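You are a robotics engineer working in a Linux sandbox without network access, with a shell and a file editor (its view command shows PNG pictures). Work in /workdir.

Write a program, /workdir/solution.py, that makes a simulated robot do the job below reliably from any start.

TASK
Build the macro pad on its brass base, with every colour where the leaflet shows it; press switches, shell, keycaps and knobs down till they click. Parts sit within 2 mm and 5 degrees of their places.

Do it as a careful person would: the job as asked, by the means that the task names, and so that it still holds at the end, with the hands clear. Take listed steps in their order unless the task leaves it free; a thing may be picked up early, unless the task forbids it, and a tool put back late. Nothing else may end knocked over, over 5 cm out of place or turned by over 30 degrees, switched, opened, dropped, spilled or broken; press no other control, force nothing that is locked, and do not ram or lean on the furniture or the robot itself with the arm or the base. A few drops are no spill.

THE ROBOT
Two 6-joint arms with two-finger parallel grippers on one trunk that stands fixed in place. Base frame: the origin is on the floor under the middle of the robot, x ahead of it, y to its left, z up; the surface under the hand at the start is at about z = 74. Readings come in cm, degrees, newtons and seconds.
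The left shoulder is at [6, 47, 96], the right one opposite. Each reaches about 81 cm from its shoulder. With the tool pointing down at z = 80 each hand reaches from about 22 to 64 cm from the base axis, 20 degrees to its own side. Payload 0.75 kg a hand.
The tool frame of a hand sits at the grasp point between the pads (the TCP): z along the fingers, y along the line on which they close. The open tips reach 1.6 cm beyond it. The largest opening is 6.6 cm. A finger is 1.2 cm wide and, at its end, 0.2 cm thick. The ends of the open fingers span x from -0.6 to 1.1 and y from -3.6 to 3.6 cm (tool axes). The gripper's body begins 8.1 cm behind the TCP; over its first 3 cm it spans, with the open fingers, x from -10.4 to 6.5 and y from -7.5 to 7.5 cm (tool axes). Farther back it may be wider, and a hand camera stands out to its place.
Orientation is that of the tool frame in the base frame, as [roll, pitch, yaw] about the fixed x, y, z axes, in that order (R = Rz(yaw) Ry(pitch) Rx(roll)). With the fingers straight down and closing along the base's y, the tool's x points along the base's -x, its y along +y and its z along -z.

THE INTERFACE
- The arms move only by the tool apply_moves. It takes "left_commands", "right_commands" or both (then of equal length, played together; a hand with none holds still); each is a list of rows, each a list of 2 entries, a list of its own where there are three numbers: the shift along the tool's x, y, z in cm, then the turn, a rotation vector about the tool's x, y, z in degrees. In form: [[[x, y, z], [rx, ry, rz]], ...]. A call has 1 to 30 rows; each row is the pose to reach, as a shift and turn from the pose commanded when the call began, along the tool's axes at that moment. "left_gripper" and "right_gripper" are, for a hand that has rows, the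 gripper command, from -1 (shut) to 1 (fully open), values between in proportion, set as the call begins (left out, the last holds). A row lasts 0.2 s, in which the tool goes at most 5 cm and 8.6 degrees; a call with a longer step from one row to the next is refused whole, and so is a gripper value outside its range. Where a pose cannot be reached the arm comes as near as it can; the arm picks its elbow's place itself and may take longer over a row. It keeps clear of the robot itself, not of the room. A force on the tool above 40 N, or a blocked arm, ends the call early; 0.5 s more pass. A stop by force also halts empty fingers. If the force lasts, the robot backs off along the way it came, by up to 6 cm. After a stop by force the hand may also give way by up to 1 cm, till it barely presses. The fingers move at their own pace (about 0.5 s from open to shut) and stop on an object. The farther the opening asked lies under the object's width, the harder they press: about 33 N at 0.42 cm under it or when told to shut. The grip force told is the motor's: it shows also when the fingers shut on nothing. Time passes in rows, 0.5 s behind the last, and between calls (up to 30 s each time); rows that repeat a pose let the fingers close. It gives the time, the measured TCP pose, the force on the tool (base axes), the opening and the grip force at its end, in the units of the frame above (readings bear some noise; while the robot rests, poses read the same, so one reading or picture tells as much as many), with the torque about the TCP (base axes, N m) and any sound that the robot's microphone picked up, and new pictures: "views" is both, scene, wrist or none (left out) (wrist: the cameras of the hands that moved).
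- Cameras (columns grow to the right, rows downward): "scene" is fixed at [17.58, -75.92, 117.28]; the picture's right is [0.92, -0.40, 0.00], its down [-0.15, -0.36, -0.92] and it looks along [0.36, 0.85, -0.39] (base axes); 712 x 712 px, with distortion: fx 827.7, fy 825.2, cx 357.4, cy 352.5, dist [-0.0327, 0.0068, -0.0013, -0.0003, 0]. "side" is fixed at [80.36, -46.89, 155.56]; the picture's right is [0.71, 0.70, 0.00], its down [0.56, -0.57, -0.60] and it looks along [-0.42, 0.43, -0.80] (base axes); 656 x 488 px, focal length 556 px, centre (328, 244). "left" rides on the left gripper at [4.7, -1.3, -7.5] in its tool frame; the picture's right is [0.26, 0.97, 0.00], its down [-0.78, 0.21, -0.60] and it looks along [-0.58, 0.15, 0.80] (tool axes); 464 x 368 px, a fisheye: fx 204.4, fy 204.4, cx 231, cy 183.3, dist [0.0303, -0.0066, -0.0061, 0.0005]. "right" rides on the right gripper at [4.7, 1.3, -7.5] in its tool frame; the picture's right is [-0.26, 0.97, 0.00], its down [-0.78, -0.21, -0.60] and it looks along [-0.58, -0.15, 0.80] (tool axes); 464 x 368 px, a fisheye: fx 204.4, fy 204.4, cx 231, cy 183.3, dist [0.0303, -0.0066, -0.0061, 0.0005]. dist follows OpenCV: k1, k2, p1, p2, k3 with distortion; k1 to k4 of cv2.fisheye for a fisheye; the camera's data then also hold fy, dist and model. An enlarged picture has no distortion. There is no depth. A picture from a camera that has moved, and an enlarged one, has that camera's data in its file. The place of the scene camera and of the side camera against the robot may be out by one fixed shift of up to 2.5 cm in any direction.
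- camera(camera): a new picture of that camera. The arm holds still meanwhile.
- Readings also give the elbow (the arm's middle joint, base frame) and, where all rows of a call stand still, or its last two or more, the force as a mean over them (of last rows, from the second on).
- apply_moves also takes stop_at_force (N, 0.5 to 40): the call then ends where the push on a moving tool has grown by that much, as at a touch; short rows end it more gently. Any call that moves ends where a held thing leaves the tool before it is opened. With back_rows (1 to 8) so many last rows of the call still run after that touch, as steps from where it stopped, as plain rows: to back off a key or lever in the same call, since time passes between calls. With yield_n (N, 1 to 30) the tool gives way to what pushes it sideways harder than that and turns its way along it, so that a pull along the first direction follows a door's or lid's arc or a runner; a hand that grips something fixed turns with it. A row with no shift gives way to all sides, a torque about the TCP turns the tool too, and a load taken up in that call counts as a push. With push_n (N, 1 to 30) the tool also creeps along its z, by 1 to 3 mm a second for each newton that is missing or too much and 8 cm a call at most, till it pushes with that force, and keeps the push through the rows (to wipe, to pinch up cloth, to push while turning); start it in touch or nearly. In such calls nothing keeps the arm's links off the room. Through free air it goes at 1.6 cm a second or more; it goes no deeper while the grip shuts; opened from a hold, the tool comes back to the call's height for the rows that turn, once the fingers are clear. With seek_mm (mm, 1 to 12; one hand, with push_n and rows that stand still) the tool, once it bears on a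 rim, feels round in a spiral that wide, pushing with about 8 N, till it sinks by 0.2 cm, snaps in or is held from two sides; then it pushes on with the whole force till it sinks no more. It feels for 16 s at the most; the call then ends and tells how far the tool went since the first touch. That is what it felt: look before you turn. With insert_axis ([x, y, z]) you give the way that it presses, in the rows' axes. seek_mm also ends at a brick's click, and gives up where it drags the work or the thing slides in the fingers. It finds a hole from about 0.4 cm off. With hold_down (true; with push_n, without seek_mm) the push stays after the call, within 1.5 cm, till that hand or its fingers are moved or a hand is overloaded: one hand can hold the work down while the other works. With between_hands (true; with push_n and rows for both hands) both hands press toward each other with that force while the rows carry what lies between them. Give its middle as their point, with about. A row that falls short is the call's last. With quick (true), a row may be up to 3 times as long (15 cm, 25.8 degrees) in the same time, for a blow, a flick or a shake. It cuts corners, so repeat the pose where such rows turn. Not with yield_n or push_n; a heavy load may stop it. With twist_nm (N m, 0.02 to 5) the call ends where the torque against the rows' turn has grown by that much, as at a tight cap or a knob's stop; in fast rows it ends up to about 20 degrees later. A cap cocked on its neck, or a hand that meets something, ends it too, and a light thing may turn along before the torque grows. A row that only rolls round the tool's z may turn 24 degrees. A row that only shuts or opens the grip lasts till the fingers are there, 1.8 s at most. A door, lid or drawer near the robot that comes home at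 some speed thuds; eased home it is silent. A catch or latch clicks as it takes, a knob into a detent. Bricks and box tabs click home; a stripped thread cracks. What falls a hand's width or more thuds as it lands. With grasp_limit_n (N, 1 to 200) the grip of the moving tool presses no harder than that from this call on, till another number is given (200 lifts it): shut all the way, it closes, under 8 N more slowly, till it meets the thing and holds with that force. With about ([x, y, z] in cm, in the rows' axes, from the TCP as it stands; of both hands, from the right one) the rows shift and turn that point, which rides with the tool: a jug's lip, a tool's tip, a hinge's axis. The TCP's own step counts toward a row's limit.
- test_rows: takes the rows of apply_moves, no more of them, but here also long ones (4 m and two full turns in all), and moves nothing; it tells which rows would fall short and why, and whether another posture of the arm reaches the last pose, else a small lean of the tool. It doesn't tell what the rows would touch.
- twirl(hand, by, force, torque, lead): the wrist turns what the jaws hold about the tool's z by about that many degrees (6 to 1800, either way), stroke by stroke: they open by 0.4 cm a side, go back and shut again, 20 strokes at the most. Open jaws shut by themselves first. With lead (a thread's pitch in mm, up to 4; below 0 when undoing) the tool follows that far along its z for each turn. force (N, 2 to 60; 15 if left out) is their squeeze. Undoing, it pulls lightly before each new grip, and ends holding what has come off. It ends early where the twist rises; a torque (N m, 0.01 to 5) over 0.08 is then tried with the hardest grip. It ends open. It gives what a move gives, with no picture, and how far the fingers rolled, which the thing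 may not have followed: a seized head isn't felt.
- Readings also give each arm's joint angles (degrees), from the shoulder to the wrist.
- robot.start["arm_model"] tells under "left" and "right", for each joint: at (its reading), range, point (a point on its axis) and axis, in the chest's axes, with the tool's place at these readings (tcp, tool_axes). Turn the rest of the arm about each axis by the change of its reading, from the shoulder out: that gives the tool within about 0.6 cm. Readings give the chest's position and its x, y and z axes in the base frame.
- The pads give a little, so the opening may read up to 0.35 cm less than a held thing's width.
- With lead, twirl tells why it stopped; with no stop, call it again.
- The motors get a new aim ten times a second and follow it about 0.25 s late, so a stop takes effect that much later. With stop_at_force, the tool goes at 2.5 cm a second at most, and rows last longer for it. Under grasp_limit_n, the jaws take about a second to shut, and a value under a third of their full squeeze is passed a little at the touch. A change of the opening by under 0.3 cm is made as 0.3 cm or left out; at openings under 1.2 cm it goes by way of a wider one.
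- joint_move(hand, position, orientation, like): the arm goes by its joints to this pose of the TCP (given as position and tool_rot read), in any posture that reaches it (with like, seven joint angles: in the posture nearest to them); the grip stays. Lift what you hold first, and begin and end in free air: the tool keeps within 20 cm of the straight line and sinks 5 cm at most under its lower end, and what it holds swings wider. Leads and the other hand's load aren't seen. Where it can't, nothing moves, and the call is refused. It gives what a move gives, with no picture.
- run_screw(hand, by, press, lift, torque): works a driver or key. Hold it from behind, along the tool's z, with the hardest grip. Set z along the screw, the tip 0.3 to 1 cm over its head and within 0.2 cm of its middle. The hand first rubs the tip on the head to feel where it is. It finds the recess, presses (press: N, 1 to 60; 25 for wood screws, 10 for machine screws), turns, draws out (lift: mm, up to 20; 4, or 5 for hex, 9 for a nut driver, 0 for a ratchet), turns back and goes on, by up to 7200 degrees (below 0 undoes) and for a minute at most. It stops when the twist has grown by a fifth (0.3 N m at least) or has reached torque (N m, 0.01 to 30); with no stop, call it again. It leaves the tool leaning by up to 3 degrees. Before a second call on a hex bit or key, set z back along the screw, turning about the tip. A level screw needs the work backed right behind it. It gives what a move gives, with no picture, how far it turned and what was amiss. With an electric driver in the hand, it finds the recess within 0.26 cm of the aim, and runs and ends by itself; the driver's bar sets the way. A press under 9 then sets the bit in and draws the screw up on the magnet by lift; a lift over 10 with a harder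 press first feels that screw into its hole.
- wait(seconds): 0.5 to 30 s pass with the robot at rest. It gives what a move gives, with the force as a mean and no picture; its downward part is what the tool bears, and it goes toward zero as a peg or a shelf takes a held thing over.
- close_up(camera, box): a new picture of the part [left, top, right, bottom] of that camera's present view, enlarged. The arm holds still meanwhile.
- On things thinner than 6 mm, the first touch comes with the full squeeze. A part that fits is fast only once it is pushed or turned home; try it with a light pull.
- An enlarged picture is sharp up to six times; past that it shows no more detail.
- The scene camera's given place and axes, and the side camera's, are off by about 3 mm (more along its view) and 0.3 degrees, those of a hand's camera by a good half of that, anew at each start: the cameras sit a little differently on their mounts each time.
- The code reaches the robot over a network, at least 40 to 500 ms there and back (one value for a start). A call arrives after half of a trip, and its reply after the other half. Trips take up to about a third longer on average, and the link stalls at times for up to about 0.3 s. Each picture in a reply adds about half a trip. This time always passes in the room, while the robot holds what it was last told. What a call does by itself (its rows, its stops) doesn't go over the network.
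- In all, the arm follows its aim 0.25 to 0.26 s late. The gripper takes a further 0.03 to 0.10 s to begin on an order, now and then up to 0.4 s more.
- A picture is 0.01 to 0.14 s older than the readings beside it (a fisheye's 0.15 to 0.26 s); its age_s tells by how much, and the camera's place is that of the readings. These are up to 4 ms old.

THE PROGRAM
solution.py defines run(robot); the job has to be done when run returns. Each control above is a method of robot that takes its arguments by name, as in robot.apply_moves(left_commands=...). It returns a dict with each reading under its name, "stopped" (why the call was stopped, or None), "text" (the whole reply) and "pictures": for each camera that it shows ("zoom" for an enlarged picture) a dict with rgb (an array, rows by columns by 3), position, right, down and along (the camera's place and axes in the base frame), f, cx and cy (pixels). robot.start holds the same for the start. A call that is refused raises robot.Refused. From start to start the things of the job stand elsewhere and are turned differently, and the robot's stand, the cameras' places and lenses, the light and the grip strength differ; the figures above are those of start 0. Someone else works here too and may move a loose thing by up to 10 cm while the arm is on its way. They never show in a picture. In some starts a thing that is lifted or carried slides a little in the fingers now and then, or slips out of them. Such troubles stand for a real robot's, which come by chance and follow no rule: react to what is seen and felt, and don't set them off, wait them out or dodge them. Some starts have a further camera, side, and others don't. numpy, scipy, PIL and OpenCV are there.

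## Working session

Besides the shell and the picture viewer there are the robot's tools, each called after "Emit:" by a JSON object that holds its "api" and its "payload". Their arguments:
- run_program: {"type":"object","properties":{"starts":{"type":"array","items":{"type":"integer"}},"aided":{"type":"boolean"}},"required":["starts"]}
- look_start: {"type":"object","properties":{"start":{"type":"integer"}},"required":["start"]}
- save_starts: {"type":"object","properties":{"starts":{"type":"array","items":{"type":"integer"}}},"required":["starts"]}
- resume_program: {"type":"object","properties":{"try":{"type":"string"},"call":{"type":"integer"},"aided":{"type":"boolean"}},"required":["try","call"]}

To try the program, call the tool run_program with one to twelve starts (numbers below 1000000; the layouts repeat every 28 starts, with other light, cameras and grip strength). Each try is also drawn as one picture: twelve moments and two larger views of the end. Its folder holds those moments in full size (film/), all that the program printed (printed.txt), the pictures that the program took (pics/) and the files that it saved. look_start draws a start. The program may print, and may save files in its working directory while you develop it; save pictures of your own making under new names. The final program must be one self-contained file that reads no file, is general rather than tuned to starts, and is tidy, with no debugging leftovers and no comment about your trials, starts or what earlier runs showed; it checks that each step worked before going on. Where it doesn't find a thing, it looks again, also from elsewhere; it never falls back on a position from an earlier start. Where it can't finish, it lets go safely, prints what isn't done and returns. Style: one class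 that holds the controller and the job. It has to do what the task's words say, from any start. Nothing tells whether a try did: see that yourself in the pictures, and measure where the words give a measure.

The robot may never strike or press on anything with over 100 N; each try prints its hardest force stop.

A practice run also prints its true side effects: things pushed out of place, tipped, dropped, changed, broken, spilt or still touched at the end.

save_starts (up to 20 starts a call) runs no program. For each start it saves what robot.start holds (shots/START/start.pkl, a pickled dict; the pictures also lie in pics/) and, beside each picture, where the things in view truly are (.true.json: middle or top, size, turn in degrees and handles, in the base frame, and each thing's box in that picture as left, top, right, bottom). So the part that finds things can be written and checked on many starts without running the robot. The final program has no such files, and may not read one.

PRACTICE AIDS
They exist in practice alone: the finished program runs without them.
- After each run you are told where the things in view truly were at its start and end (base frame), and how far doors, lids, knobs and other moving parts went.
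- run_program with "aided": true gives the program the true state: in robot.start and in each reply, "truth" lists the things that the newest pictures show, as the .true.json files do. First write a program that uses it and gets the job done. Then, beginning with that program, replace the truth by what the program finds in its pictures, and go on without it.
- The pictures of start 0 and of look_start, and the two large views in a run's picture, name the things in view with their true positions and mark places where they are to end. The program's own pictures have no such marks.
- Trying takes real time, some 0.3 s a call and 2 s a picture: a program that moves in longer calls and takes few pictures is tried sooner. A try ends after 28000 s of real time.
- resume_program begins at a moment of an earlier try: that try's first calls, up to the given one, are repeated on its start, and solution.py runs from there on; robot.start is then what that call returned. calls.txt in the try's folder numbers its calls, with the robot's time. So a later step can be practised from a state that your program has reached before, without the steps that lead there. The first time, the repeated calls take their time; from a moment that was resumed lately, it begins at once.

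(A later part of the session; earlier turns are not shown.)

```bash
cd /workdir && cat src/00_head.py src/10_geometry.py src/20_parts.py
```

```text
"""Builds the macro pad on its brass base."""
from types import SimpleNamespace

import cv2
import numpy as np
from scipy.spatial import ConvexHull
from scipy.spatial.transform import Rotation

PIXEL_CENTRE = 0.5

# ---------------------------------------------------------------- frames

def frame(p=(0, 0, 0), turn=(0, 0, 0)):
    """Rigid transform from a place (cm) and a rotation vector (degrees)."""
    T = np.eye(4)
    T[:3, :3] = Rotation.from_rotvec(turn, degrees=True).as_matrix()
    T[:3, 3] = p
    return T


def inv(T):
    out = np.eye(4)
    out[:3, :3] = T[:3, :3].T
    out[:3, 3] = -T[:3, :3].T @ T[:3, 3]
    return out


def apply(T, points):
    return np.asarray(points, float) @ T[:3, :3].T + T[:3, 3]


def turn_of(T):
    return Rotation.from_matrix(T[:3, :3]).as_rotvec(degrees=True)


def yaw_of(T):
    return np.degrees(np.arctan2(T[1, 0], T[0, 0]))


def tilt_of(T):
    return np.degrees(np.arccos(np.clip(T[2, 2], -1, 1)))


def wrap(angle):
    return (angle + 180) % 360 - 180


def shifted(T, by):
    return frame(by) @ T


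def unit(v):
    return v / (np.linalg.norm(v, axis=-1, keepdims=True) + 1e-12)


# ---------------------------------------------------------------- shapes
# A shape is a set of convex solids, which hide what lies behind them, and of
# points along its edges. An edge point is a row of: place, direction, the
# normals of the two faces that meet there, 1 for a crease or 0 for an edge
# that shows in outline only, and the length of edge that the point stands for.

def shape(*pieces):
    return SimpleNamespace(edges=np.vstack([np.zeros((0, 14))] + [p.edges for p in pieces]),
                           solids=[s for p in pieces for s in p.solids])


def edge_points(a, b, n1, n2, crease, step):
    length = np.linalg.norm(b - a)
    if length < 1e-4:
        return np.zeros((0, 14))
    n = max(1, int(np.ceil(length / step - 0.013)))
    places = a + np.outer((np.arange(n) + 0.5) / n, b - a)
    return np.hstack([places, np.tile(np.r_[(b - a) / length, n1, n2, crease, length / n], (n, 1))])


def solid(points):
    points = np.asarray(points, float)
    planes = np.unique(np.round(ConvexHull(points).equations, 4), axis=0)
    middle = (points.min(0) + points.max(0)) / 2
    hull = SimpleNamespace(planes=planes, middle=middle, radius=np.linalg.norm(points - middle, axis=1).max())
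    return SimpleNamespace(edges=np.zeros((0, 14)), solids=[hull])


def block(xs, ys, zs):
    return solid([(x, y, z) for x in xs for y in ys for z in zs])


def outline(z, hx, hy, r, at=(0, 0)):
    """Corners of a rounded rectangle; with r = hx = hy it is a circle."""
    angles = np.radians(np.linspace(0, 90, 7))
    quarters = [np.c_[sx * (hx - r) + r * np.cos(angles + k * np.pi / 2),
                      sy * (hy - r) + r * np.sin(angles + k * np.pi / 2)]
                for k, (sx, sy) in enumerate([(1, 1), (-1, 1), (-1, -1), (1, -1)])]
    flat = np.vstack(quarters) + at
    return np.c_[flat, np.full(len(flat), z)]


def body(rings, creases, sharp=0, step=0.1, hides=True):
    """Convex body through anticlockwise rings of corners, from the lowest ring to the highest."""
    rings = np.array(rings, float)
    rings = rings[:, np.linalg.norm(np.roll(rings, -1, 1) - rings, axis=2).max(0) > 1e-4]
    ahead = np.roll(rings, -1, 1)
    sides = unit(np.cross(ahead[1:] - rings[:-1], rings[1:] - ahead[:-1]))
    cap = np.tile([0, 0, 1.0], (1, rings.shape[1], 1))
    faces = np.concatenate([-cap, sides, cap])
    rows = []
    for k, crease in enumerate(creases):
        for i in range(rings.shape[1]):
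            rows.append(edge_points(rings[k, i], ahead[k, i], faces[k, i], faces[k + 1, i], crease, step))
            if k:
                rows.append(edge_points(rings[k - 1, i], rings[k, i], faces[k, i - 1], faces[k, i], sharp, step))
    return SimpleNamespace(edges=np.vstack(rows), solids=solid(rings.reshape(-1, 3)).solids if hides else [])


def loft(levels, at=(0, 0), step=0.1, hides=True):
    """Convex body through level outlines, each (z, half x, half y, corner radius, crease)."""
    return body([outline(*level[:4], at) for level in levels], [level[4] for level in levels], 0, step, hides)


def slab(z0, z1, hx, hy, r, at=(0, 0), step=0.1, foot=1, hides=True):
    return loft([(z0, hx, hy, r, foot), (z1, hx, hy, r, 1)], at, step, hides)


def drawn(corners, step=0.1):
    """Closed line on a face that looks up: the rim of a hole or a printed mark."""
    corners, up = np.asarray(corners, float), np.array([0, 0, 1.0])
    rows = [edge_points(a, b, up, up, 1, step) for a, b in zip(corners, np.roll(corners, -1, 0))]
    return SimpleNamespace(edges=np.vstack(rows), solids=[])


def moved(form, T):
    edges = form.edges.copy()
    edges[:, :3] = apply(T, edges[:, :3])
    for k in (3, 6, 9):
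        edges[:, k:k + 3] = edges[:, k:k + 3] @ T[:3, :3].T
    return SimpleNamespace(edges=edges, solids=[
        SimpleNamespace(planes=s.planes @ inv(T), middle=apply(T, s.middle), radius=s.radius) for s in form.solids])


def hidden(form, eye, points):
    """Which points the solids of a shape hide from an eye, all in the shape's frame."""
    out = np.zeros(len(points), bool)
    rays = points - eye
    length = np.linalg.norm(rays, axis=1)
    rays = rays / length[:, None]
    for s in form.solids:
        reach = s.middle - eye
        near = np.flatnonzero(~out & (reach @ reach - (rays @ reach) ** 2 < s.radius ** 2))
        if len(near):
            slope = rays[near] @ s.planes[:, :3].T
            cross = -(s.planes[:, :3] @ eye + s.planes[:, 3] + 0.006) / np.where(np.abs(slope) < 1e-9, 1e-9, slope)
            enter = np.where(slope < 0, cross, 0).max(1)
            leave = np.minimum(np.where(slope >= 0, cross, np.inf).min(1), length[near])
            out[near[enter < leave]] = True
    return out


def doubt_of(shift, turn):
    """Covariance of a pose that may be off by about these amounts (cm, degrees) along and about its own axes."""
    return np.diag(np.r_[np.broadcast_to(shift, 3), np.broadcast_to(turn, 3)] ** 2.0)


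def lever(T):
    """How a small shift and turn of a frame that stands at T show in the frame around it."""
    out = np.zeros((6, 6))
    out[:3, :3] = out[3:, 3:] = T[:3, :3]
    out[:3, 3:] = np.radians(np.cross(np.eye(3), T[:3, 3])) @ T[:3, :3]
    return out


def change_of(T):
    return np.r_[T[:3, 3], turn_of(T)]


# ---------------------------------------------------------------- the hand and the parts

def finger_shape(opening):
    """Both fingers in the tool frame: two wedges, and blocks for their knuckles."""
    pieces = []
    for side in (1, -1):
        rings = []
        for z, x0, x1, y0, y1 in ((-3.48, -1.92, 1.84, 0.5, 2.41), (1.52, -0.11, 0.88, 0.007, 0.195)):
            ya, yb = sorted([side * (opening / 2 + y0), side * (opening / 2 + y1)])
            rings.append([(x0, ya, z), (x1, ya, z), (x1, yb, z), (x0, yb, z)])
        pieces.append(body(rings, [0, 1], sharp=1))
        knuckle = ((0.6, -3.2), (2.0, -3.2), (3.2, -4.9), (3.3, -6.3), (2.3, -7.3), (0.6, -7.3))
        pieces.append(solid([(x, side * (opening / 2 + y), z) for x, z in knuckle for y in (0.48, 2.7)]))
        pieces.append(block((-3.2, 2.0), (side * (opening / 2 + 0.48), side * (opening / 2 + 2.7)), (-8, -3.4)))
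    return shape(*pieces, block((-10.4, 2.0), (-7.5, 7.5), (-11, -7.9)))



# A part's own frame has z up from its underside. On the pad, x runs from the keys to the knobs.
SLOTS = [-6.4 + 1.905 * k for k in range(5)]
SHAFTS = [3.9, 6.7]
PINS = [(-8.0, -1.2), (8.0, -1.2)]
FINE = 0.05


def ring(z, r, at=(0, 0), step=0.1):
    return drawn(outline(z, r, r, r, at), step)


def post(levels, at=(0, 0), step=0.1):
    """Round body through levels of (z, radius, crease)."""
    return loft([(z, r, r, r, crease) for z, r, crease in levels], at, step)


def fourfold(z, corners):
    """Printed mark made of a quarter's corners, repeated round the middle."""
    turns = [(1, 0), (0, 1), (-1, 0), (0, -1)]
    return drawn([(c * x - s * y, s * x + c * y, z) for c, s in turns for x, y in corners], FINE)


def base_shape():
    posts = [(x, y) for x in (-8, 8) for y in (-1.2, 1.2)] + [(0, -1.4), (0, 1.4)]
    return shape(loft([(0.06, 9.1, 2.6, 0.45, 1), (0.93, 9.1, 2.6, 0.45, 0), (0.98, 9.05, 2.55, 0.4, 1)]),
                 *[post([(0.98, 0.41, 1), (1.39, 0.41, 1)], at) for at in posts],
                 *[post([(1.39, 0.19, 0), (1.86, 0.19, 0), (2.19, 0.04, 0)], at) for at in PINS])


def board_shape():
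    return shape(slab(0, 0.16, 8.6, 2.1, 0.3, foot=0),
                 *[ring(0.16, r, at) for at in PINS for r in (0.22, 0.373)],
                 *[ring(0.16, 0.22, (x, 0)) for x in SLOTS],
                 *[slab(0.16, 0.76, 0.58, 0.58, 0.02, (x, 0)) for x in SHAFTS],
                 *[post([(0.76, 0.305, 0), (2.17, 0.305, 0), (2.35, 0.2, 1)], (x, 0)) for x in SHAFTS])


def plate_shape():
    return shape(slab(0.35, 0.5, 8.6, 2.1, 0.3, foot=0), block((-8.5, 8.5), (-2, 2), (0.02, 0.35)),
                 *[ring(0.5, 0.22, at) for at in PINS],
                 *[drawn(outline(0.5, 0.71, 0.71, 0.01, (x, 0))) for x in SLOTS + SHAFTS])


def shell_shape():
    return shape(slab(0, 1.6, 9.1, 2.6, 0.45), drawn(outline(1.6, 4.81, 1.02, 0.02, (SLOTS[2], 0))),
                 *[ring(1.6, 0.44, (x, 0)) for x in SHAFTS])


def switch_shape():
    return shape(loft([(0, 0.6, 0.6, 0.05, 1), (0.15, 0.69, 0.69, 0.05, 0), (0.5, 0.69, 0.69, 0.05, 0)], step=FINE),
                 slab(0.5, 0.607, 0.78, 0.78, 0.02, step=FINE),
                 loft([(0.607, 0.695, 0.695, 0.09, 1), (1.12, 0.641, 0.641, 0.09, 1), (1.18, 0.58, 0.58, 0.06, 0)],
                      step=FINE),
                 slab(1.18, 1.52, 0.2, 0.062, 0.01, step=FINE, foot=0),
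                 slab(1.18, 1.52, 0.062, 0.2, 0.01, step=FINE, foot=0),
                 drawn(outline(1.18, 0.34, 0.34, 0.01), FINE))


def keycap_shape(colour):
    top = 1.17
    mark = {"red": ring(top, 0.35, step=FINE),
            "yellow": fourfold(top, [(0.46, 0), (0.11, 0.11)]),
            "green": fourfold(top, [(0.41, -0.1), (0.41, 0.1), (0.1, 0.1)]),
            "blue": fourfold(top, [(0.41, 0)]),
            "grey": fourfold(top, [(0.295, 0.295)])}[colour]
    return shape(loft([(0, 0.9, 0.9, 0.08, 1), (0.52, 0.88, 0.88, 0.09, 0), (1.095, 0.752, 0.752, 0.21, 0),
                       (top, 0.65, 0.65, 0.17, 0)], step=FINE), mark)


def knob_shape():
    return post([(0, 0.95, 1), (1.41, 0.95, 1), (1.5, 0.858, 1)], step=FINE)


def things_of_the_job():
    """The parts in the leaflet's order, each with its seat on the base and the way that it is held.

    `width` lies between the fingers, whose tips are `tips` above its underside; it starts to
    mate `entry` above its seat, and `good` is the least score that a fit of its shape must have.
    """
    def part(name, kind, form, seat, width, tips, entry, good):
        return SimpleNamespace(name=name, kind=kind, form=form, seat=frame(seat), width=width, tips=tips,
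                               entry=entry, good=good, pose=None)

    parts = [part("base", "base", base_shape(), (0, 0, 0), 5.2, 0.3, 0, 0.5),
             part("board", "board", board_shape(), (0, 0, 1.45), 4.2, -0.4, 0.8, 0.5),
             part("plate", "plate", plate_shape(), (0, 0, 1.61), 4.2, -0.2, 2.2, 0.5)]
    parts += [part(colour + " switch", "switch", switch_shape(), (x, 0, 1.61), 1.56, 0.33, 0.8, 0.4)
              for colour, x in zip(("teal", "orange", "purple", "pink", "white"), SLOTS)]
    parts += [part("shell", "shell", shell_shape(), (0, 0, 1.08), 5.2, 0.6, 2.8, 0.5)]
    parts += [part(colour + " keycap", "keycap", keycap_shape(colour), (x, 0, 2.85), 1.8, 0.2, 0.4, 0.45)
              for colour, x in zip(("red", "yellow", "green", "blue", "grey"), SLOTS)]
    parts += [part(colour + " knob", "knob", knob_shape(), (x, 0, 2.7), 1.9, 0.5, 1.1, 0.4)
              for colour, x in zip(("gold", "silver"), SHAFTS)]
    return {p.name: p for p in parts}
```

```bash
cd /workdir && cat src/30_vision.py
```

```text
# ---------------------------------------------------------------- pictures

def view_of(picture):
    """A picture with its camera's place and the colour slopes that edges are sought in."""
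    T = np.eye(4)
    T[:3, :3] = Rotation.from_matrix(np.array([picture[k] for k in ("right", "down", "along")]).T).as_matrix()
    T[:3, 3] = picture["position"]
    rgb = np.ascontiguousarray(picture["rgb"], np.uint8)
    return SimpleNamespace(rgb=rgb, T=T, f=np.array([picture["f"], picture.get("fy", picture["f"])], float),
                           c=np.array([picture["cx"], picture["cy"]], float) - PIXEL_CENTRE,
                           model=picture.get("model"), dist=picture.get("dist"), slopes=None)


def halved(view):
    rows, columns = (n // 2 for n in view.rgb.shape[:2])
    rgb = cv2.resize(view.rgb[:2 * rows, :2 * columns], (columns, rows), interpolation=cv2.INTER_AREA)
    return SimpleNamespace(**{**vars(view), "rgb": rgb, "f": view.f / 2, "c": (view.c - 0.5) / 2, "slopes": None})


def project(view, points):
    """Pixels of points given in the camera's own frame."""
    x, y, z = np.moveaxis(points, -1, 0)
    if view.model == "fisheye":
        rho = np.hypot(x, y) + 1e-9
        theta = np.arctan2(rho, z)
        scale = np.minimum(theta, 1.4)
        scale = theta * (1 + sum(k * scale ** (2 * i + 2) for i, k in enumerate(view.dist))) / rho
        x, y = x * scale, y * scale
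    else:
        z = np.maximum(z, 1e-3)
        x, y = x / z, y / z
        if view.model == "radial":
            k1, k2, p1, p2, k3 = view.dist
            r = np.minimum(x * x + y * y, 1.0)
            s = 1 + k1 * r + k2 * r ** 2 + k3 * r ** 3
            x, y = x * s + 2 * p1 * x * y + p2 * (r + 2 * x * x), y * s + p1 * (r + 2 * y * y) + 2 * p2 * x * y
    return np.stack([x, y], -1) * view.f + view.c


def in_picture(view, pixels, margin=4):
    rows, columns = view.rgb.shape[:2]
    inside = (pixels > margin).all(-1) & (pixels < np.array([columns, rows]) - 1 - margin).all(-1)
    if view.model == "fisheye":
        inside &= np.linalg.norm(pixels - view.c, axis=-1) < columns * 0.475
    return inside


def sample(image, pixels):
    pixels = pixels.astype(np.float32)
    return cv2.remap(image, pixels[..., 0], pixels[..., 1], cv2.INTER_LINEAR, borderMode=cv2.BORDER_REPLICATE)


def slopes_of(view):
    if view.slopes is None:
        light = cv2.GaussianBlur(view.rgb.astype(np.float32), (0, 0), 0.9)
        level = np.sqrt(light + 6)
        grey = level.mean(2, keepdims=True)
        level = grey + 1.6 * (level - grey)
        view.slopes = [cv2.Sobel(level, cv2.CV_32F, *d, ksize=3) / 8 for d in ((1, 0), (0, 1))]
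    return view.slopes


def seen_edges(view, form, pose, others, gap=4.0):
    """Edge points of a shape that a view should show, about `gap` pixels apart.

    Gives their rows in form.edges, pixels, picture normals, how they move along
    these normals as the shape shifts and turns (cm, degrees), and their weights.
    """
    to_camera = inv(view.T) @ pose
    eye = inv(to_camera)[:3, 3]
    e = form.edges
    look = unit(eye - e[:, :3])
    a, b = (look * e[:, 6:9]).sum(1), (look * e[:, 9:12]).sum(1)
    rows = np.flatnonzero((a * b < 0) | ((e[:, 12] > 0) & (np.minimum(a, b) > 0.05)))
    rows = rows[in_picture(view, project(view, apply(to_camera, e[rows, :3])))]
    places = e[rows, :3]
    pixels = project(view, apply(to_camera, places))
    shift = np.stack([project(view, apply(to_camera, places + 0.01 * d)) - pixels for d in np.eye(3)], -1) / 0.01
    along = np.einsum("nij,nj->ni", shift, e[rows, 3:6])
    length = np.linalg.norm(along, axis=1) * e[rows, 13]
    keep = np.diff(np.floor(np.cumsum(np.r_[0, length]) / gap)) > 0
    keep[keep] = ~hidden(form, eye, places[keep])
    for other, other_pose in others:
        T = inv(other_pose) @ pose
        keep[keep] = ~hidden(other, apply(T, eye), apply(T, places[keep]))
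    normal = unit(along[keep])[:, ::-1] * [1, -1]
    move = np.einsum("ni,nij->nj", normal, shift[keep])
    move = np.hstack([move, np.radians(np.cross(places[keep], move))])
    return SimpleNamespace(rows=rows[keep], pixels=pixels[keep], normal=normal, move=move,
                           weight=np.clip(length[keep] / gap, 1, 2))


def edge_peaks(view, points, reach, most=6):
    """The likeliest picture edges across each point: their offsets in pixels and strengths (0 to 1)."""
    offsets = np.arange(-reach - 1, reach + 2)
    along = points.normal[:, ::-1] * [-1, 1]
    line = points.pixels[:, None] + offsets[None, :, None] * points.normal[:, None]
    gx, gy = (sum(sample(g, line + k * along[:, None]) for k in (-1.5, 0, 1.5)) / 3 for g in slopes_of(view))
    nx, ny = points.normal[:, 0, None, None], points.normal[:, 1, None, None]
    across = np.sqrt(((gx * nx + gy * ny) ** 2).mean(2))
    askew = ((gx * ny - gy * nx) ** 2).mean(2)[:, 1:-1]
    left, mid, right = across[:, :-2], across[:, 1:-1], across[:, 2:]
    strength = (0.75 * mid ** 2 / (mid ** 2 + 0.13 ** 2) + 0.25 * mid / (mid + 0.6)) \
        * np.exp(-askew / (mid ** 2 + 1e-6) / 0.25) * ((mid > left) & (mid >= right))
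    strength *= in_picture(view, line[:, 1:-1], 1)
    place = offsets[1:-1] + np.clip(0.5 * (right - left) / (2 * mid - left - right + 1e-9), -0.5, 0.5)
    best = np.argsort(-strength, 1)[:, :most]
    return np.take_along_axis(place, best, 1), np.take_along_axis(strength, best, 1)


def best_shift(move, weight, place, strength, root, rng):
    """Small change of pose that lays most edge points on picture edges, by narrowing random search.

    The change is root @ u, with u expected to be about normal.
    """
    gain = move @ root
    spread = np.sqrt((gain ** 2).sum(1))
    reach = int(np.abs(place).max()) + 2
    grid = np.arange(-reach, reach + 0.25, 0.5, dtype=np.float32)
    gaps = (grid[None, None] - place[:, :, None].astype(np.float32)) ** 2
    first = np.arange(len(move)) * len(grid)
    pool = np.zeros((1, gain.shape[1]))
    blur = max(1.0, float(np.median(spread)) * 0.35)
    size = 1.2
    for level in range(9):
        table = (strength[:, :, None].astype(np.float32) * np.exp(gaps / (-2 * blur ** 2))).max(1)
        table[:, [0, -1]] = 0
        table = (table - table.mean(1, keepdims=True) * 0.5) * weight[:, None]
        count = 1500 if level == 0 else 500
        noise = rng.normal(size=(count, gain.shape[1]))
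        if level:
            stiff = np.eye(gain.shape[1]) / size ** 2 + gain.T @ gain / (len(gain) * blur ** 2) * 3
            noise = noise @ np.linalg.cholesky(np.linalg.inv(stiff)).T
        tries = np.vstack([pool, pool[rng.integers(len(pool), size=count)] + noise * (1 if level else size)])
        cell = np.clip(((tries @ gain.T + reach) * 2 + 0.5).astype(np.int32), 0, len(grid) - 1)
        score = table.ravel()[cell + first].sum(1) / weight.sum() - 0.004 * (tries ** 2).sum(1)
        pool = tries[np.argsort(-score)[:max(4, 40 - 6 * level)]]
        blur, size = max(1.0, blur * 0.7), size * 0.85
    return root @ pool[0]


def fit(views, form, pose, doubt, others=(), seed=0):
    """Pose of a shape that best lays its edges on those in the views.

    `doubt` is the covariance of the first guess, as a shift and turn in the shape's
    own frame. Gives the pose, its covariance, the share of the edge points that
    found an edge (`score`) and their number.
    """
    rng, guess = np.random.default_rng(seed), pose
    root = np.linalg.cholesky(doubt)
    belief = np.linalg.inv(doubt)
    result = SimpleNamespace(pose=pose, doubt=doubt, score=0.0, count=0)
    for narrow in (1.0, 0.3, 0.1, 0.0, 0.0):
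        seen = [(v, seen_edges(v, form, pose, others)) for v in views]
        seen = [(v, s) for v, s in seen if len(s.rows)]
        if sum(len(s.rows) for _, s in seen) < 12:
            return SimpleNamespace(pose=guess, doubt=doubt, score=0.0, count=0)
        spreads = [narrow * np.median(np.linalg.norm(s.move @ root, axis=1)) for _, s in seen]
        if 0 < narrow < 1 and max(spreads) < 1.5:
            continue
        for k, (view, points) in enumerate(seen):
            while spreads[k] > 20 and len(points.rows) > 30:
                view, spreads[k] = halved(view), spreads[k] / 2
                points = seen_edges(view, form, pose, others)
            seen[k] = view, points
        seen = [(v, s) for v, s in seen if len(s.rows)]
        move = np.vstack([s.move for _, s in seen])
        weight = np.concatenate([s.weight for _, s in seen])
        back = inv(pose) @ guess
        mean = np.r_[back[:3, 3], turn_of(back)]
        reach = int(np.clip(3 * max(spreads) + 4, 4, 64))
        peaks = [edge_peaks(v, s, reach, 9 if reach > 20 else 4) for v, s in seen]
        place, strength = (np.vstack(p) for p in zip(*peaks))
        change = np.zeros(6)
        if narrow:
            few = slice(None, None, 1 + len(move) // 300)
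            change = best_shift(move[few], weight[few], place[few], strength[few], root * narrow, rng)
        for blur in (1.5, 1.2, 1.0, 0.8, 0.8, 0.8):
            miss = place - (move @ change)[:, None]
            like = strength * np.exp(-0.5 * (miss / blur) ** 2)
            share = like / (like.sum(1, keepdims=True) + 0.15)
            pull = share.sum(1) * weight * min(1.0, 60 / weight.sum()) / 0.7 ** 2
            aim = (share * place).sum(1) / (share.sum(1) + 1e-9)
            info = belief + (move.T * pull) @ move
            change = np.linalg.solve(info, belief @ mean + move.T @ (pull * aim))
        pose = pose @ frame(change[:3], change[3:])
        found = (strength * np.exp(-0.5 * ((place - (move @ change)[:, None]) / 1.2) ** 2)).max(1)
        result = SimpleNamespace(pose=pose, doubt=np.linalg.inv(info), count=len(found),
                                 score=float(found @ weight / weight.sum()))
    return result
```

```bash
cd /workdir && cat src/35_arm.py src/40_builder.py
```

```text
# ---------------------------------------------------------------- arms

JOINTS = [0, 1, 3, 4, 5, 6]
DOWN = frame(turn=(180, 0, 0))


def tool_of(reading, hand):
    T = frame(reading[hand + "_position"])
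    T[:3, :3] = Rotation.from_euler("xyz", reading[hand + "_tool_rot"], degrees=True).as_matrix()
    return T


def upright(p, yaw):
    """Tool pointing down at p, with its x axis (the camera's side) at that yaw."""
    return frame(p, (0, 0, yaw)) @ DOWN


def chain_of(start, hand):
    model = start["arm_model"][hand]
    chest = np.array(start["chest position"])
    tool = frame(chest + model["tcp"])
    tool[:3, :3] = Rotation.from_matrix(np.array(model["tool_axes"]).T).as_matrix()
    at, limits, points, axes = (np.array(model[key], float)[JOINTS] for key in ("at", "range", "point", "axis"))
    axes = unit(axes)
    return SimpleNamespace(at=at, limits=limits, points=points + chest, axes=axes, tool=tool,
                           skews=np.cross(np.eye(3), axes[:, None]))


def forward(chain, joints):
    """Tool pose, and how it shifts (cm) and turns (degrees) for a degree of each joint."""
    T, axes, points = np.eye(4), [], []
    for axis, point, skew, angle in zip(chain.axes, chain.points, chain.skews, np.radians(joints - chain.at)):
        axes.append(T[:3, :3] @ axis)
        points.append(apply(T, point))
        link = np.eye(4)
        link[:3, :3] += np.sin(angle) * skew + (1 - np.cos(angle)) * skew @ skew
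        link[:3, 3] = point - link[:3, :3] @ point
        T = T @ link
    T = T @ chain.tool
    return T, np.hstack([np.radians(np.cross(axes, T[:3, 3] - points)), axes]).T


def gap(T, goal):
    """Shift and turn from one pose to another, in the base's axes."""
    return np.r_[goal[:3, 3] - T[:3, 3], turn_of(goal @ inv(T))]


def backward(chain, goal, joints):
    """Joint angles near the given ones that reach a pose, or None."""
    for _ in range(25):
        T, rates = forward(chain, joints)
        miss = gap(T, goal)
        if np.abs(miss).max() < 1e-4:
            return joints
        step = np.linalg.solve(rates.T @ rates + 1e-7 * np.eye(6), rates.T @ miss)
        joints = joints + step * min(1.0, 20 / np.abs(step).max())
    return None


def between(T, goal, share):
    way = gap(T, goal) * share
    out = frame(turn=way[3:]) @ T
    out[:3, 3] = T[:3, 3] + way[:3]
    return out


def steps_for(T, goal, length, angle):
    way = gap(T, goal)
    return int(np.ceil(max(np.linalg.norm(way[:3]) / length, np.linalg.norm(way[3:]) / angle, 0.5)))


# ---------------------------------------------------------------- the job

TABLE = 74.0
TIP = np.array([0.385, 0.0, 1.52])          # middle of the fingertips in the tool frame
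OPEN = 6.6
REACH = 56.0                                # farthest that a hand works from its shoulder, pointing down
TRAVEL = TABLE + 11.0

# A joint comes to rest this far (degrees) behind its command: the middle and half the width of its friction band.
LAG = np.array([-0.06, -1.15, -0.3, 0.0, 0.0, 0.0])
BAND = np.array([0.11, 1.25, 0.3, 0.15, 0.27, 0.2])
SHAKE = np.array([0.4, 0, 0, 0.8, 1.0, 0.8])
STIFFNESS = np.array([4.3, 4.3, 4.3, 2.1, 2.1, 2.1])        # N m per degree
SHOULDER, ELBOW = 1, 2
PRECISION = np.array([0.015, 0.015, 0.2, 0.7, 0.7, 0.3])    # how nearly a fine step should meet its pose


class Trouble(Exception):
    """A step didn't go as it should."""


class PadBuilder:
    def __init__(self, robot):
        self.robot = robot
        self.left, self.right = self.hands = [self.new_hand(name) for name in ("left", "right")]
        self.things = things_of_the_job()
        self.pad = self.things["base"]
        for k, item in enumerate(self.hands + list(self.things.values())):
            item.block = slice(6 * k, 6 * k + 6)
        self.doubt = np.kron(np.eye(2 + len(self.things)), doubt_of(0.4, 2.5))
        self.snaps = 0
        self.read(robot.start)

    # ------------------------------------------------------------ readings and frames

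    def new_hand(self, name):
        start = self.robot.start
        tool, eye = tool_of(start, name), view_of(start["pictures"][name])
        return SimpleNamespace(name=name, side=1 if name == "left" else -1, chain=chain_of(start, name),
                               command=tool, rest=np.zeros(6), eye=eye, lens=inv(tool) @ eye.T,
                               mount=inv(tool) @ eye.T, error=np.zeros(6), looked=tool, held=None, grip=None)

    def read(self, reply):
        for hand in self.hands:
            hand.tool = tool_of(reply, hand.name)
            joints = np.array(reply[hand.name + "_joint angles"])[JOINTS]
            exact = backward(hand.chain, hand.tool, joints)
            hand.joints = joints if exact is None else exact
            hand.opening = reply[hand.name + "_gripper_width"]
            hand.force = np.array(reply[hand.name + "_ft_force"])
        self.snaps += sum(line.startswith("heard") and ("snap" in line or "click" in line)
                          for line in reply["text"].splitlines())

    def call(self, control, **arguments):
        reply = getattr(self.robot, control)(**arguments)
        if "left_position" in reply:
            self.read(reply)
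        return reply

    @staticmethod
    def bearing(hand, p):
        out = p - hand.chain.points[1]
        return frame(turn=(0, 0, np.degrees(np.arctan2(out[1], out[0]))))

    def corrected(self, hand, T, sign=1):
        """Where the tool truly is when it reads T; with sign -1, what it reads when it truly is at T."""
        out = frame(turn=apply(self.bearing(hand, T[:3, 3]), sign * hand.error[3:])) @ T
        out[:3, 3] = T[:3, 3] + sign * hand.error[:3]
        return out

    def where(self, hand):
        return self.corrected(hand, hand.tool)

    def posture(self, hand, goal):
        """Joint angles that put the tool truly at a pose, or None if it is out of reach."""
        goal = self.corrected(hand, goal, -1)
        waist = yaw_of(self.bearing(hand, goal[:3, 3]))
        spin = wrap(waist + 180 - yaw_of(goal))
        joints = backward(hand.chain, goal, np.array([-hand.side * waist, 30, 80, 0, 70, -hand.side * spin]))
        if joints is None or (joints < hand.chain.limits[:, 0] + 2).any() or (joints > hand.chain.limits[:, 1] - 2).any():
            return None
        return joints

    # ------------------------------------------------------------ moving

    def send(self, hand, aims, opening=None, rest=2, **options):
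        """Leads the commanded pose through a list of joint angles, and lets the arm come to rest."""
        path, last = [], hand.command
        for aim in aims:
            T = forward(hand.chain, np.clip(aim, *(hand.chain.limits + (0.3, -0.3)).T))[0]
            n = steps_for(last, T, 4.8, 8.3)
            path += [between(last, T, i / n) for i in range(1, n)] + [T]
            last = T
        path += [last] * rest
        if opening is not None:
            options[hand.name + "_gripper"] = float(np.clip(2 * opening / OPEN - 1, -1, 1))
        while path:
            rows = [inv(hand.command) @ T for T in path[:30]]
            options[hand.name + "_commands"] = [[T[:3, 3].tolist(), turn_of(T).tolist()] for T in rows]
            reply = self.call("apply_moves", **options)
            hand.command, path = path[len(rows) - 1], path[30:]
            if reply["stopped"]:
                hand.command = hand.tool
                raise Trouble(reply["stopped"])
        return reply

    def slack(self, hand):
        """How far each joint's command leads it, from the middle of its friction band."""
        aim = backward(hand.chain, hand.command, hand.joints)
        return np.zeros(6) if aim is None else aim - hand.joints - LAG

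    def follow(self, hand, path, **options):
        """Runs through joint angles, commanding each joint ahead by its friction."""
        way, aims = self.slack(hand) / BAND, []
        for last, joints in zip([hand.joints] + path, path):
            way = np.clip(way + (joints - last) / 0.05, -1, 1)
            aims.append(joints + LAG + way * BAND)
        return self.send(hand, aims, **options)

    def line(self, hand, goal, step=2.0, **options):
        """Moves the tool straight to a pose, `step` cm at a time."""
        start, goal = hand.tool, self.corrected(hand, goal, -1)
        n, path = steps_for(start, goal, step, 3 * step), [hand.joints]
        for i in range(n):
            path.append(backward(hand.chain, between(start, goal, (i + 1) / n), path[-1]))
            if path[-1] is None:
                raise Trouble("a place is out of reach")
        return self.follow(hand, path[1:], **options)

    def swing(self, hand, goal, pace=1.0, **options):
        """Moves the tool to a pose by its joints, starting and ending gently."""
        joints = self.posture(hand, goal)
        if joints is None:
            raise Trouble("a place is out of reach")
        n = int(np.ceil(np.max(np.abs(joints - hand.joints) / (2.5, 2.5, 4, 5, 5, 5)) / pace)) + 1
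        shares = (1 - np.cos(np.pi * np.arange(1, n + 1) / n)) / 2
        return self.follow(hand, [hand.joints + s * (joints - hand.joints) for s in shares], **options)

    def lift(self, hand, z=TRAVEL, **options):
        here = self.where(hand)
        if here[2, 3] < z - 1:
            self.line(hand, shifted(here, (0, 0, z - here[2, 3])), **options)

    def travel(self, hand, goal, **options):
        """Goes to a pose over the top of everything."""
        self.lift(hand)
        self.swing(hand, shifted(goal, (0, 0, max(TRAVEL - goal[2, 3], 0))), **options)
        if goal[2, 3] < TRAVEL:
            self.line(hand, goal, 1.5)

    def jump(self, hand, goal):
        """Goes to a pose in free air by the robot's own joint move, which also sets the commanded pose anew."""
        joints = np.insert(self.posture(hand, goal), 2, 0)
        hand.command = self.corrected(hand, goal, -1)
        angles = Rotation.from_matrix(hand.command[:3, :3]).as_euler("xyz", degrees=True)
        self.call("joint_move", hand=hand.name, position=hand.command[:3, 3].tolist(), orientation=angles.tolist(),
                  like=joints.tolist())

    def fingers(self, hand, opening, **options):
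        return self.send(hand, [], opening=opening, rest=4, **options)

    def creep(self, hand, miss, shake=1.0):
        """Makes one small step, never upward. The sticky elbow stays if it can, and a fading shake frees the wrist."""
        miss = miss / PRECISION
        rates = forward(hand.chain, hand.joints)[1] / PRECISION[:, None]
        step = np.insert(np.linalg.lstsq(np.delete(rates, ELBOW, 1), miss, rcond=None)[0], ELBOW, 0)
        if np.abs(miss - rates @ step).max() > 2:
            step = np.linalg.lstsq(rates, miss, rcond=None)[0]
        slack = np.where(SHAKE * shake > 0, hand.rest, self.slack(hand))
        if step[SHOULDER] > 0.05:
            slack[SHOULDER] = max(slack[SHOULDER], 0.55)
        else:
            step[SHOULDER], slack[SHOULDER] = 0, min(slack[SHOULDER], 0.3)
        aim = hand.joints + LAG + slack + step
        self.send(hand, [aim + SHAKE * shake * share for share in (1, -0.7, 0.4, 0)], rest=1)
        hand.rest += 0.3 * (shake == 1) * (np.clip(self.slack(hand), -0.3, 0.3) - hand.rest)

    def lower(self, hand, goal, height=0.0, within=0.05, shake=1.0):
        """Lets the tool down till it stands at a height over a pose, or bears on something. Gives the height reached."""
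        stalls = trims = 0
        for _ in range(25):
            miss = gap(self.where(hand), goal)
            above = -miss[2] - height
            trims += above < 0.08
            if stalls >= 2 or trims > 4 or (above < 0.08 and np.hypot(*miss[:2]) < within):
                break
            drop = np.clip(above, 0, max(0.3, above / 2)) * (above > 0.08)
            z = hand.tool[2, 3]
            self.creep(hand, np.r_[0.9 * miss[:2], -drop, 0.7 * miss[3:]], shake)
            stalls = (stalls + 1) * (drop > 0 and z - hand.tool[2, 3] < 0.25 * drop)
        return self.where(hand)[2, 3] - goal[2, 3]

    def bear(self, hand, force):
        """Pushes straight down from where the tool is: each joint is led ahead by its share of the load."""
        give = -np.degrees(forward(hand.chain, hand.joints)[1][2]) / 100 * force / STIFFNESS
        slack = self.slack(hand)
        lead = give + BAND * np.sign(give) * (np.abs(give) > 0.05)
        self.send(hand, [hand.joints + LAG + slack + (lead - slack) * share for share in (1 / 3, 2 / 3, 1)])

    def relax(self, hand, **options):
        """Leads every joint to where it stands, so that the tool presses on nothing."""
        self.send(hand, [hand.joints + LAG], **options)

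    # ------------------------------------------------------------ looking

    def picture(self, hand, box=None):
        """A view from a hand's camera, whole or enlarged, set at the camera's true place."""
        if box is None:
            view = view_of(self.call("camera", camera=hand.name)["pictures"][hand.name])
        else:
            view = view_of(self.call("close_up", camera=hand.name, box=[float(b) for b in box])["pictures"]["zoom"])
        view.tool = self.corrected(hand, view.T @ inv(hand.lens))
        view.T = view.tool @ hand.mount
        return view

    def in_the_way(self, hand, tool):
        """The hand's own fingers and what they hold."""
        return [(finger_shape(max(hand.opening - 0.1, 0)), tool)] + ([(hand.held.form, tool @ hand.grip)] if hand.held else [])

    def close_ups(self, hand, form, pose, others, margin=0.8, most=3):
        """Enlarged views that together show what the camera can see of a shape."""
        eye = hand.eye
        eye.T = self.where(hand) @ hand.mount
        pixels = seen_edges(eye, form, pose, others, 1.0).pixels
        if len(pixels) < 8:
            return []
        spare = margin * eye.f[0] / np.linalg.norm(pose[:3, 3] - eye.T[:3, 3])
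        along = pixels[:, np.argmax(np.ptp(pixels, axis=0))]
        count = int(min(most, np.ceil(np.ptp(along) / 130)))
        share = np.minimum((along - along.min()) / np.ptp(along) * count, count - 1).astype(int)
        size, views = np.array(eye.rgb.shape[1::-1]), []
        for k in np.unique(share):
            low, high = pixels[share == k].min(0), pixels[share == k].max(0)
            half = np.clip((high - low).max() / 2 + spare, 39, 110)
            middle = np.clip((low + high) / 2, half, size - half)
            views.append(self.picture(hand, np.r_[middle - half, middle + half]))
        return views

    def suppose(self, thing, pose, doubt):
        """Forgets what was known of a thing's place, for a new guess."""
        thing.pose = pose
        self.doubt[thing.block] = self.doubt[:, thing.block] = 0
        self.doubt[thing.block, thing.block] = doubt

    def loosen(self, item, doubt):
        self.doubt[item.block, item.block] += doubt

    def measure(self, hand, thing, most=3):
        """Fits a thing to new pictures, and learns both its place and the hand's error from that."""
        way = gap(hand.looked, hand.tool)
        self.loosen(hand, doubt_of(0.016, 0.05) * (np.linalg.norm(way[:3]) + np.linalg.norm(way[3:]) / 10))
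        hand.looked, tool = hand.tool, self.where(hand)
        effect = np.zeros((6, len(self.doubt)))
        effect[:, thing.block] = np.eye(6)
        effect[:, hand.block] = -lever(inv(thing.pose) @ frame(tool[:3, 3]))
        effect[:, hand.block][:, 3:] = effect[:, hand.block][:, 3:] @ self.bearing(hand, tool[:3, 3])[:3, :3]
        doubt = effect @ self.doubt @ effect.T + doubt_of(0.02, 0.15)
        others = self.in_the_way(hand, tool)
        views = self.close_ups(hand, thing.form, thing.pose, others, 0.3 + 2.5 * np.sqrt(doubt[:2, :2].max()), most)
        found = self.best_fit(views, thing.form, thing.pose, doubt, others, thing.good)
        found.ok = found.score > thing.good
        if found.ok:
            gain = self.doubt @ effect.T @ np.linalg.inv(doubt)
            change = gain @ change_of(inv(thing.pose) @ found.pose)
            self.doubt -= gain @ (doubt - found.doubt) @ gain.T
            for each in self.hands:
                each.error += change[each.block]
            for each in self.things.values():
                if each.pose is not None:
                    each.pose = each.pose @ frame(*change[each.block].reshape(2, 3))
        return found

    def best_fit(self, views, form, pose, doubt, others, good):
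        found = []
        while len(found) < 2 or (len(found) < 8 and max(f.score for f in found) < good + 0.1):
            found.append(fit(views, form, pose, doubt, others, len(found)))
        return max(found, key=lambda f: f.score)

    def measure_held(self, hand, doubt):
        """Finds how the held part sits in the fingers."""
        tool = self.where(hand)
        others = self.in_the_way(hand, tool)[:1]
        views = self.close_ups(hand, hand.held.form, tool @ hand.grip, others, 0.4, 2)
        for view in views:
            view.T = tool @ hand.mount
        found = self.best_fit(views, hand.held.form, tool @ hand.grip, doubt, others, hand.held.good)
        found.ok = found.score > hand.held.good
        if found.ok:
            hand.grip = inv(tool) @ found.pose
        return found

    def find_fingers(self, hand):
        """Learns how the camera sits on the hand from the outline of the fingers."""
        view = self.picture(hand, (140, 90, 324, 274))
        found = fit([view], finger_shape(hand.opening), view.tool, doubt_of(0.2, 0.2))
        if found.score > 0.35:
            hand.mount = inv(found.pose) @ view.T
        return found
```

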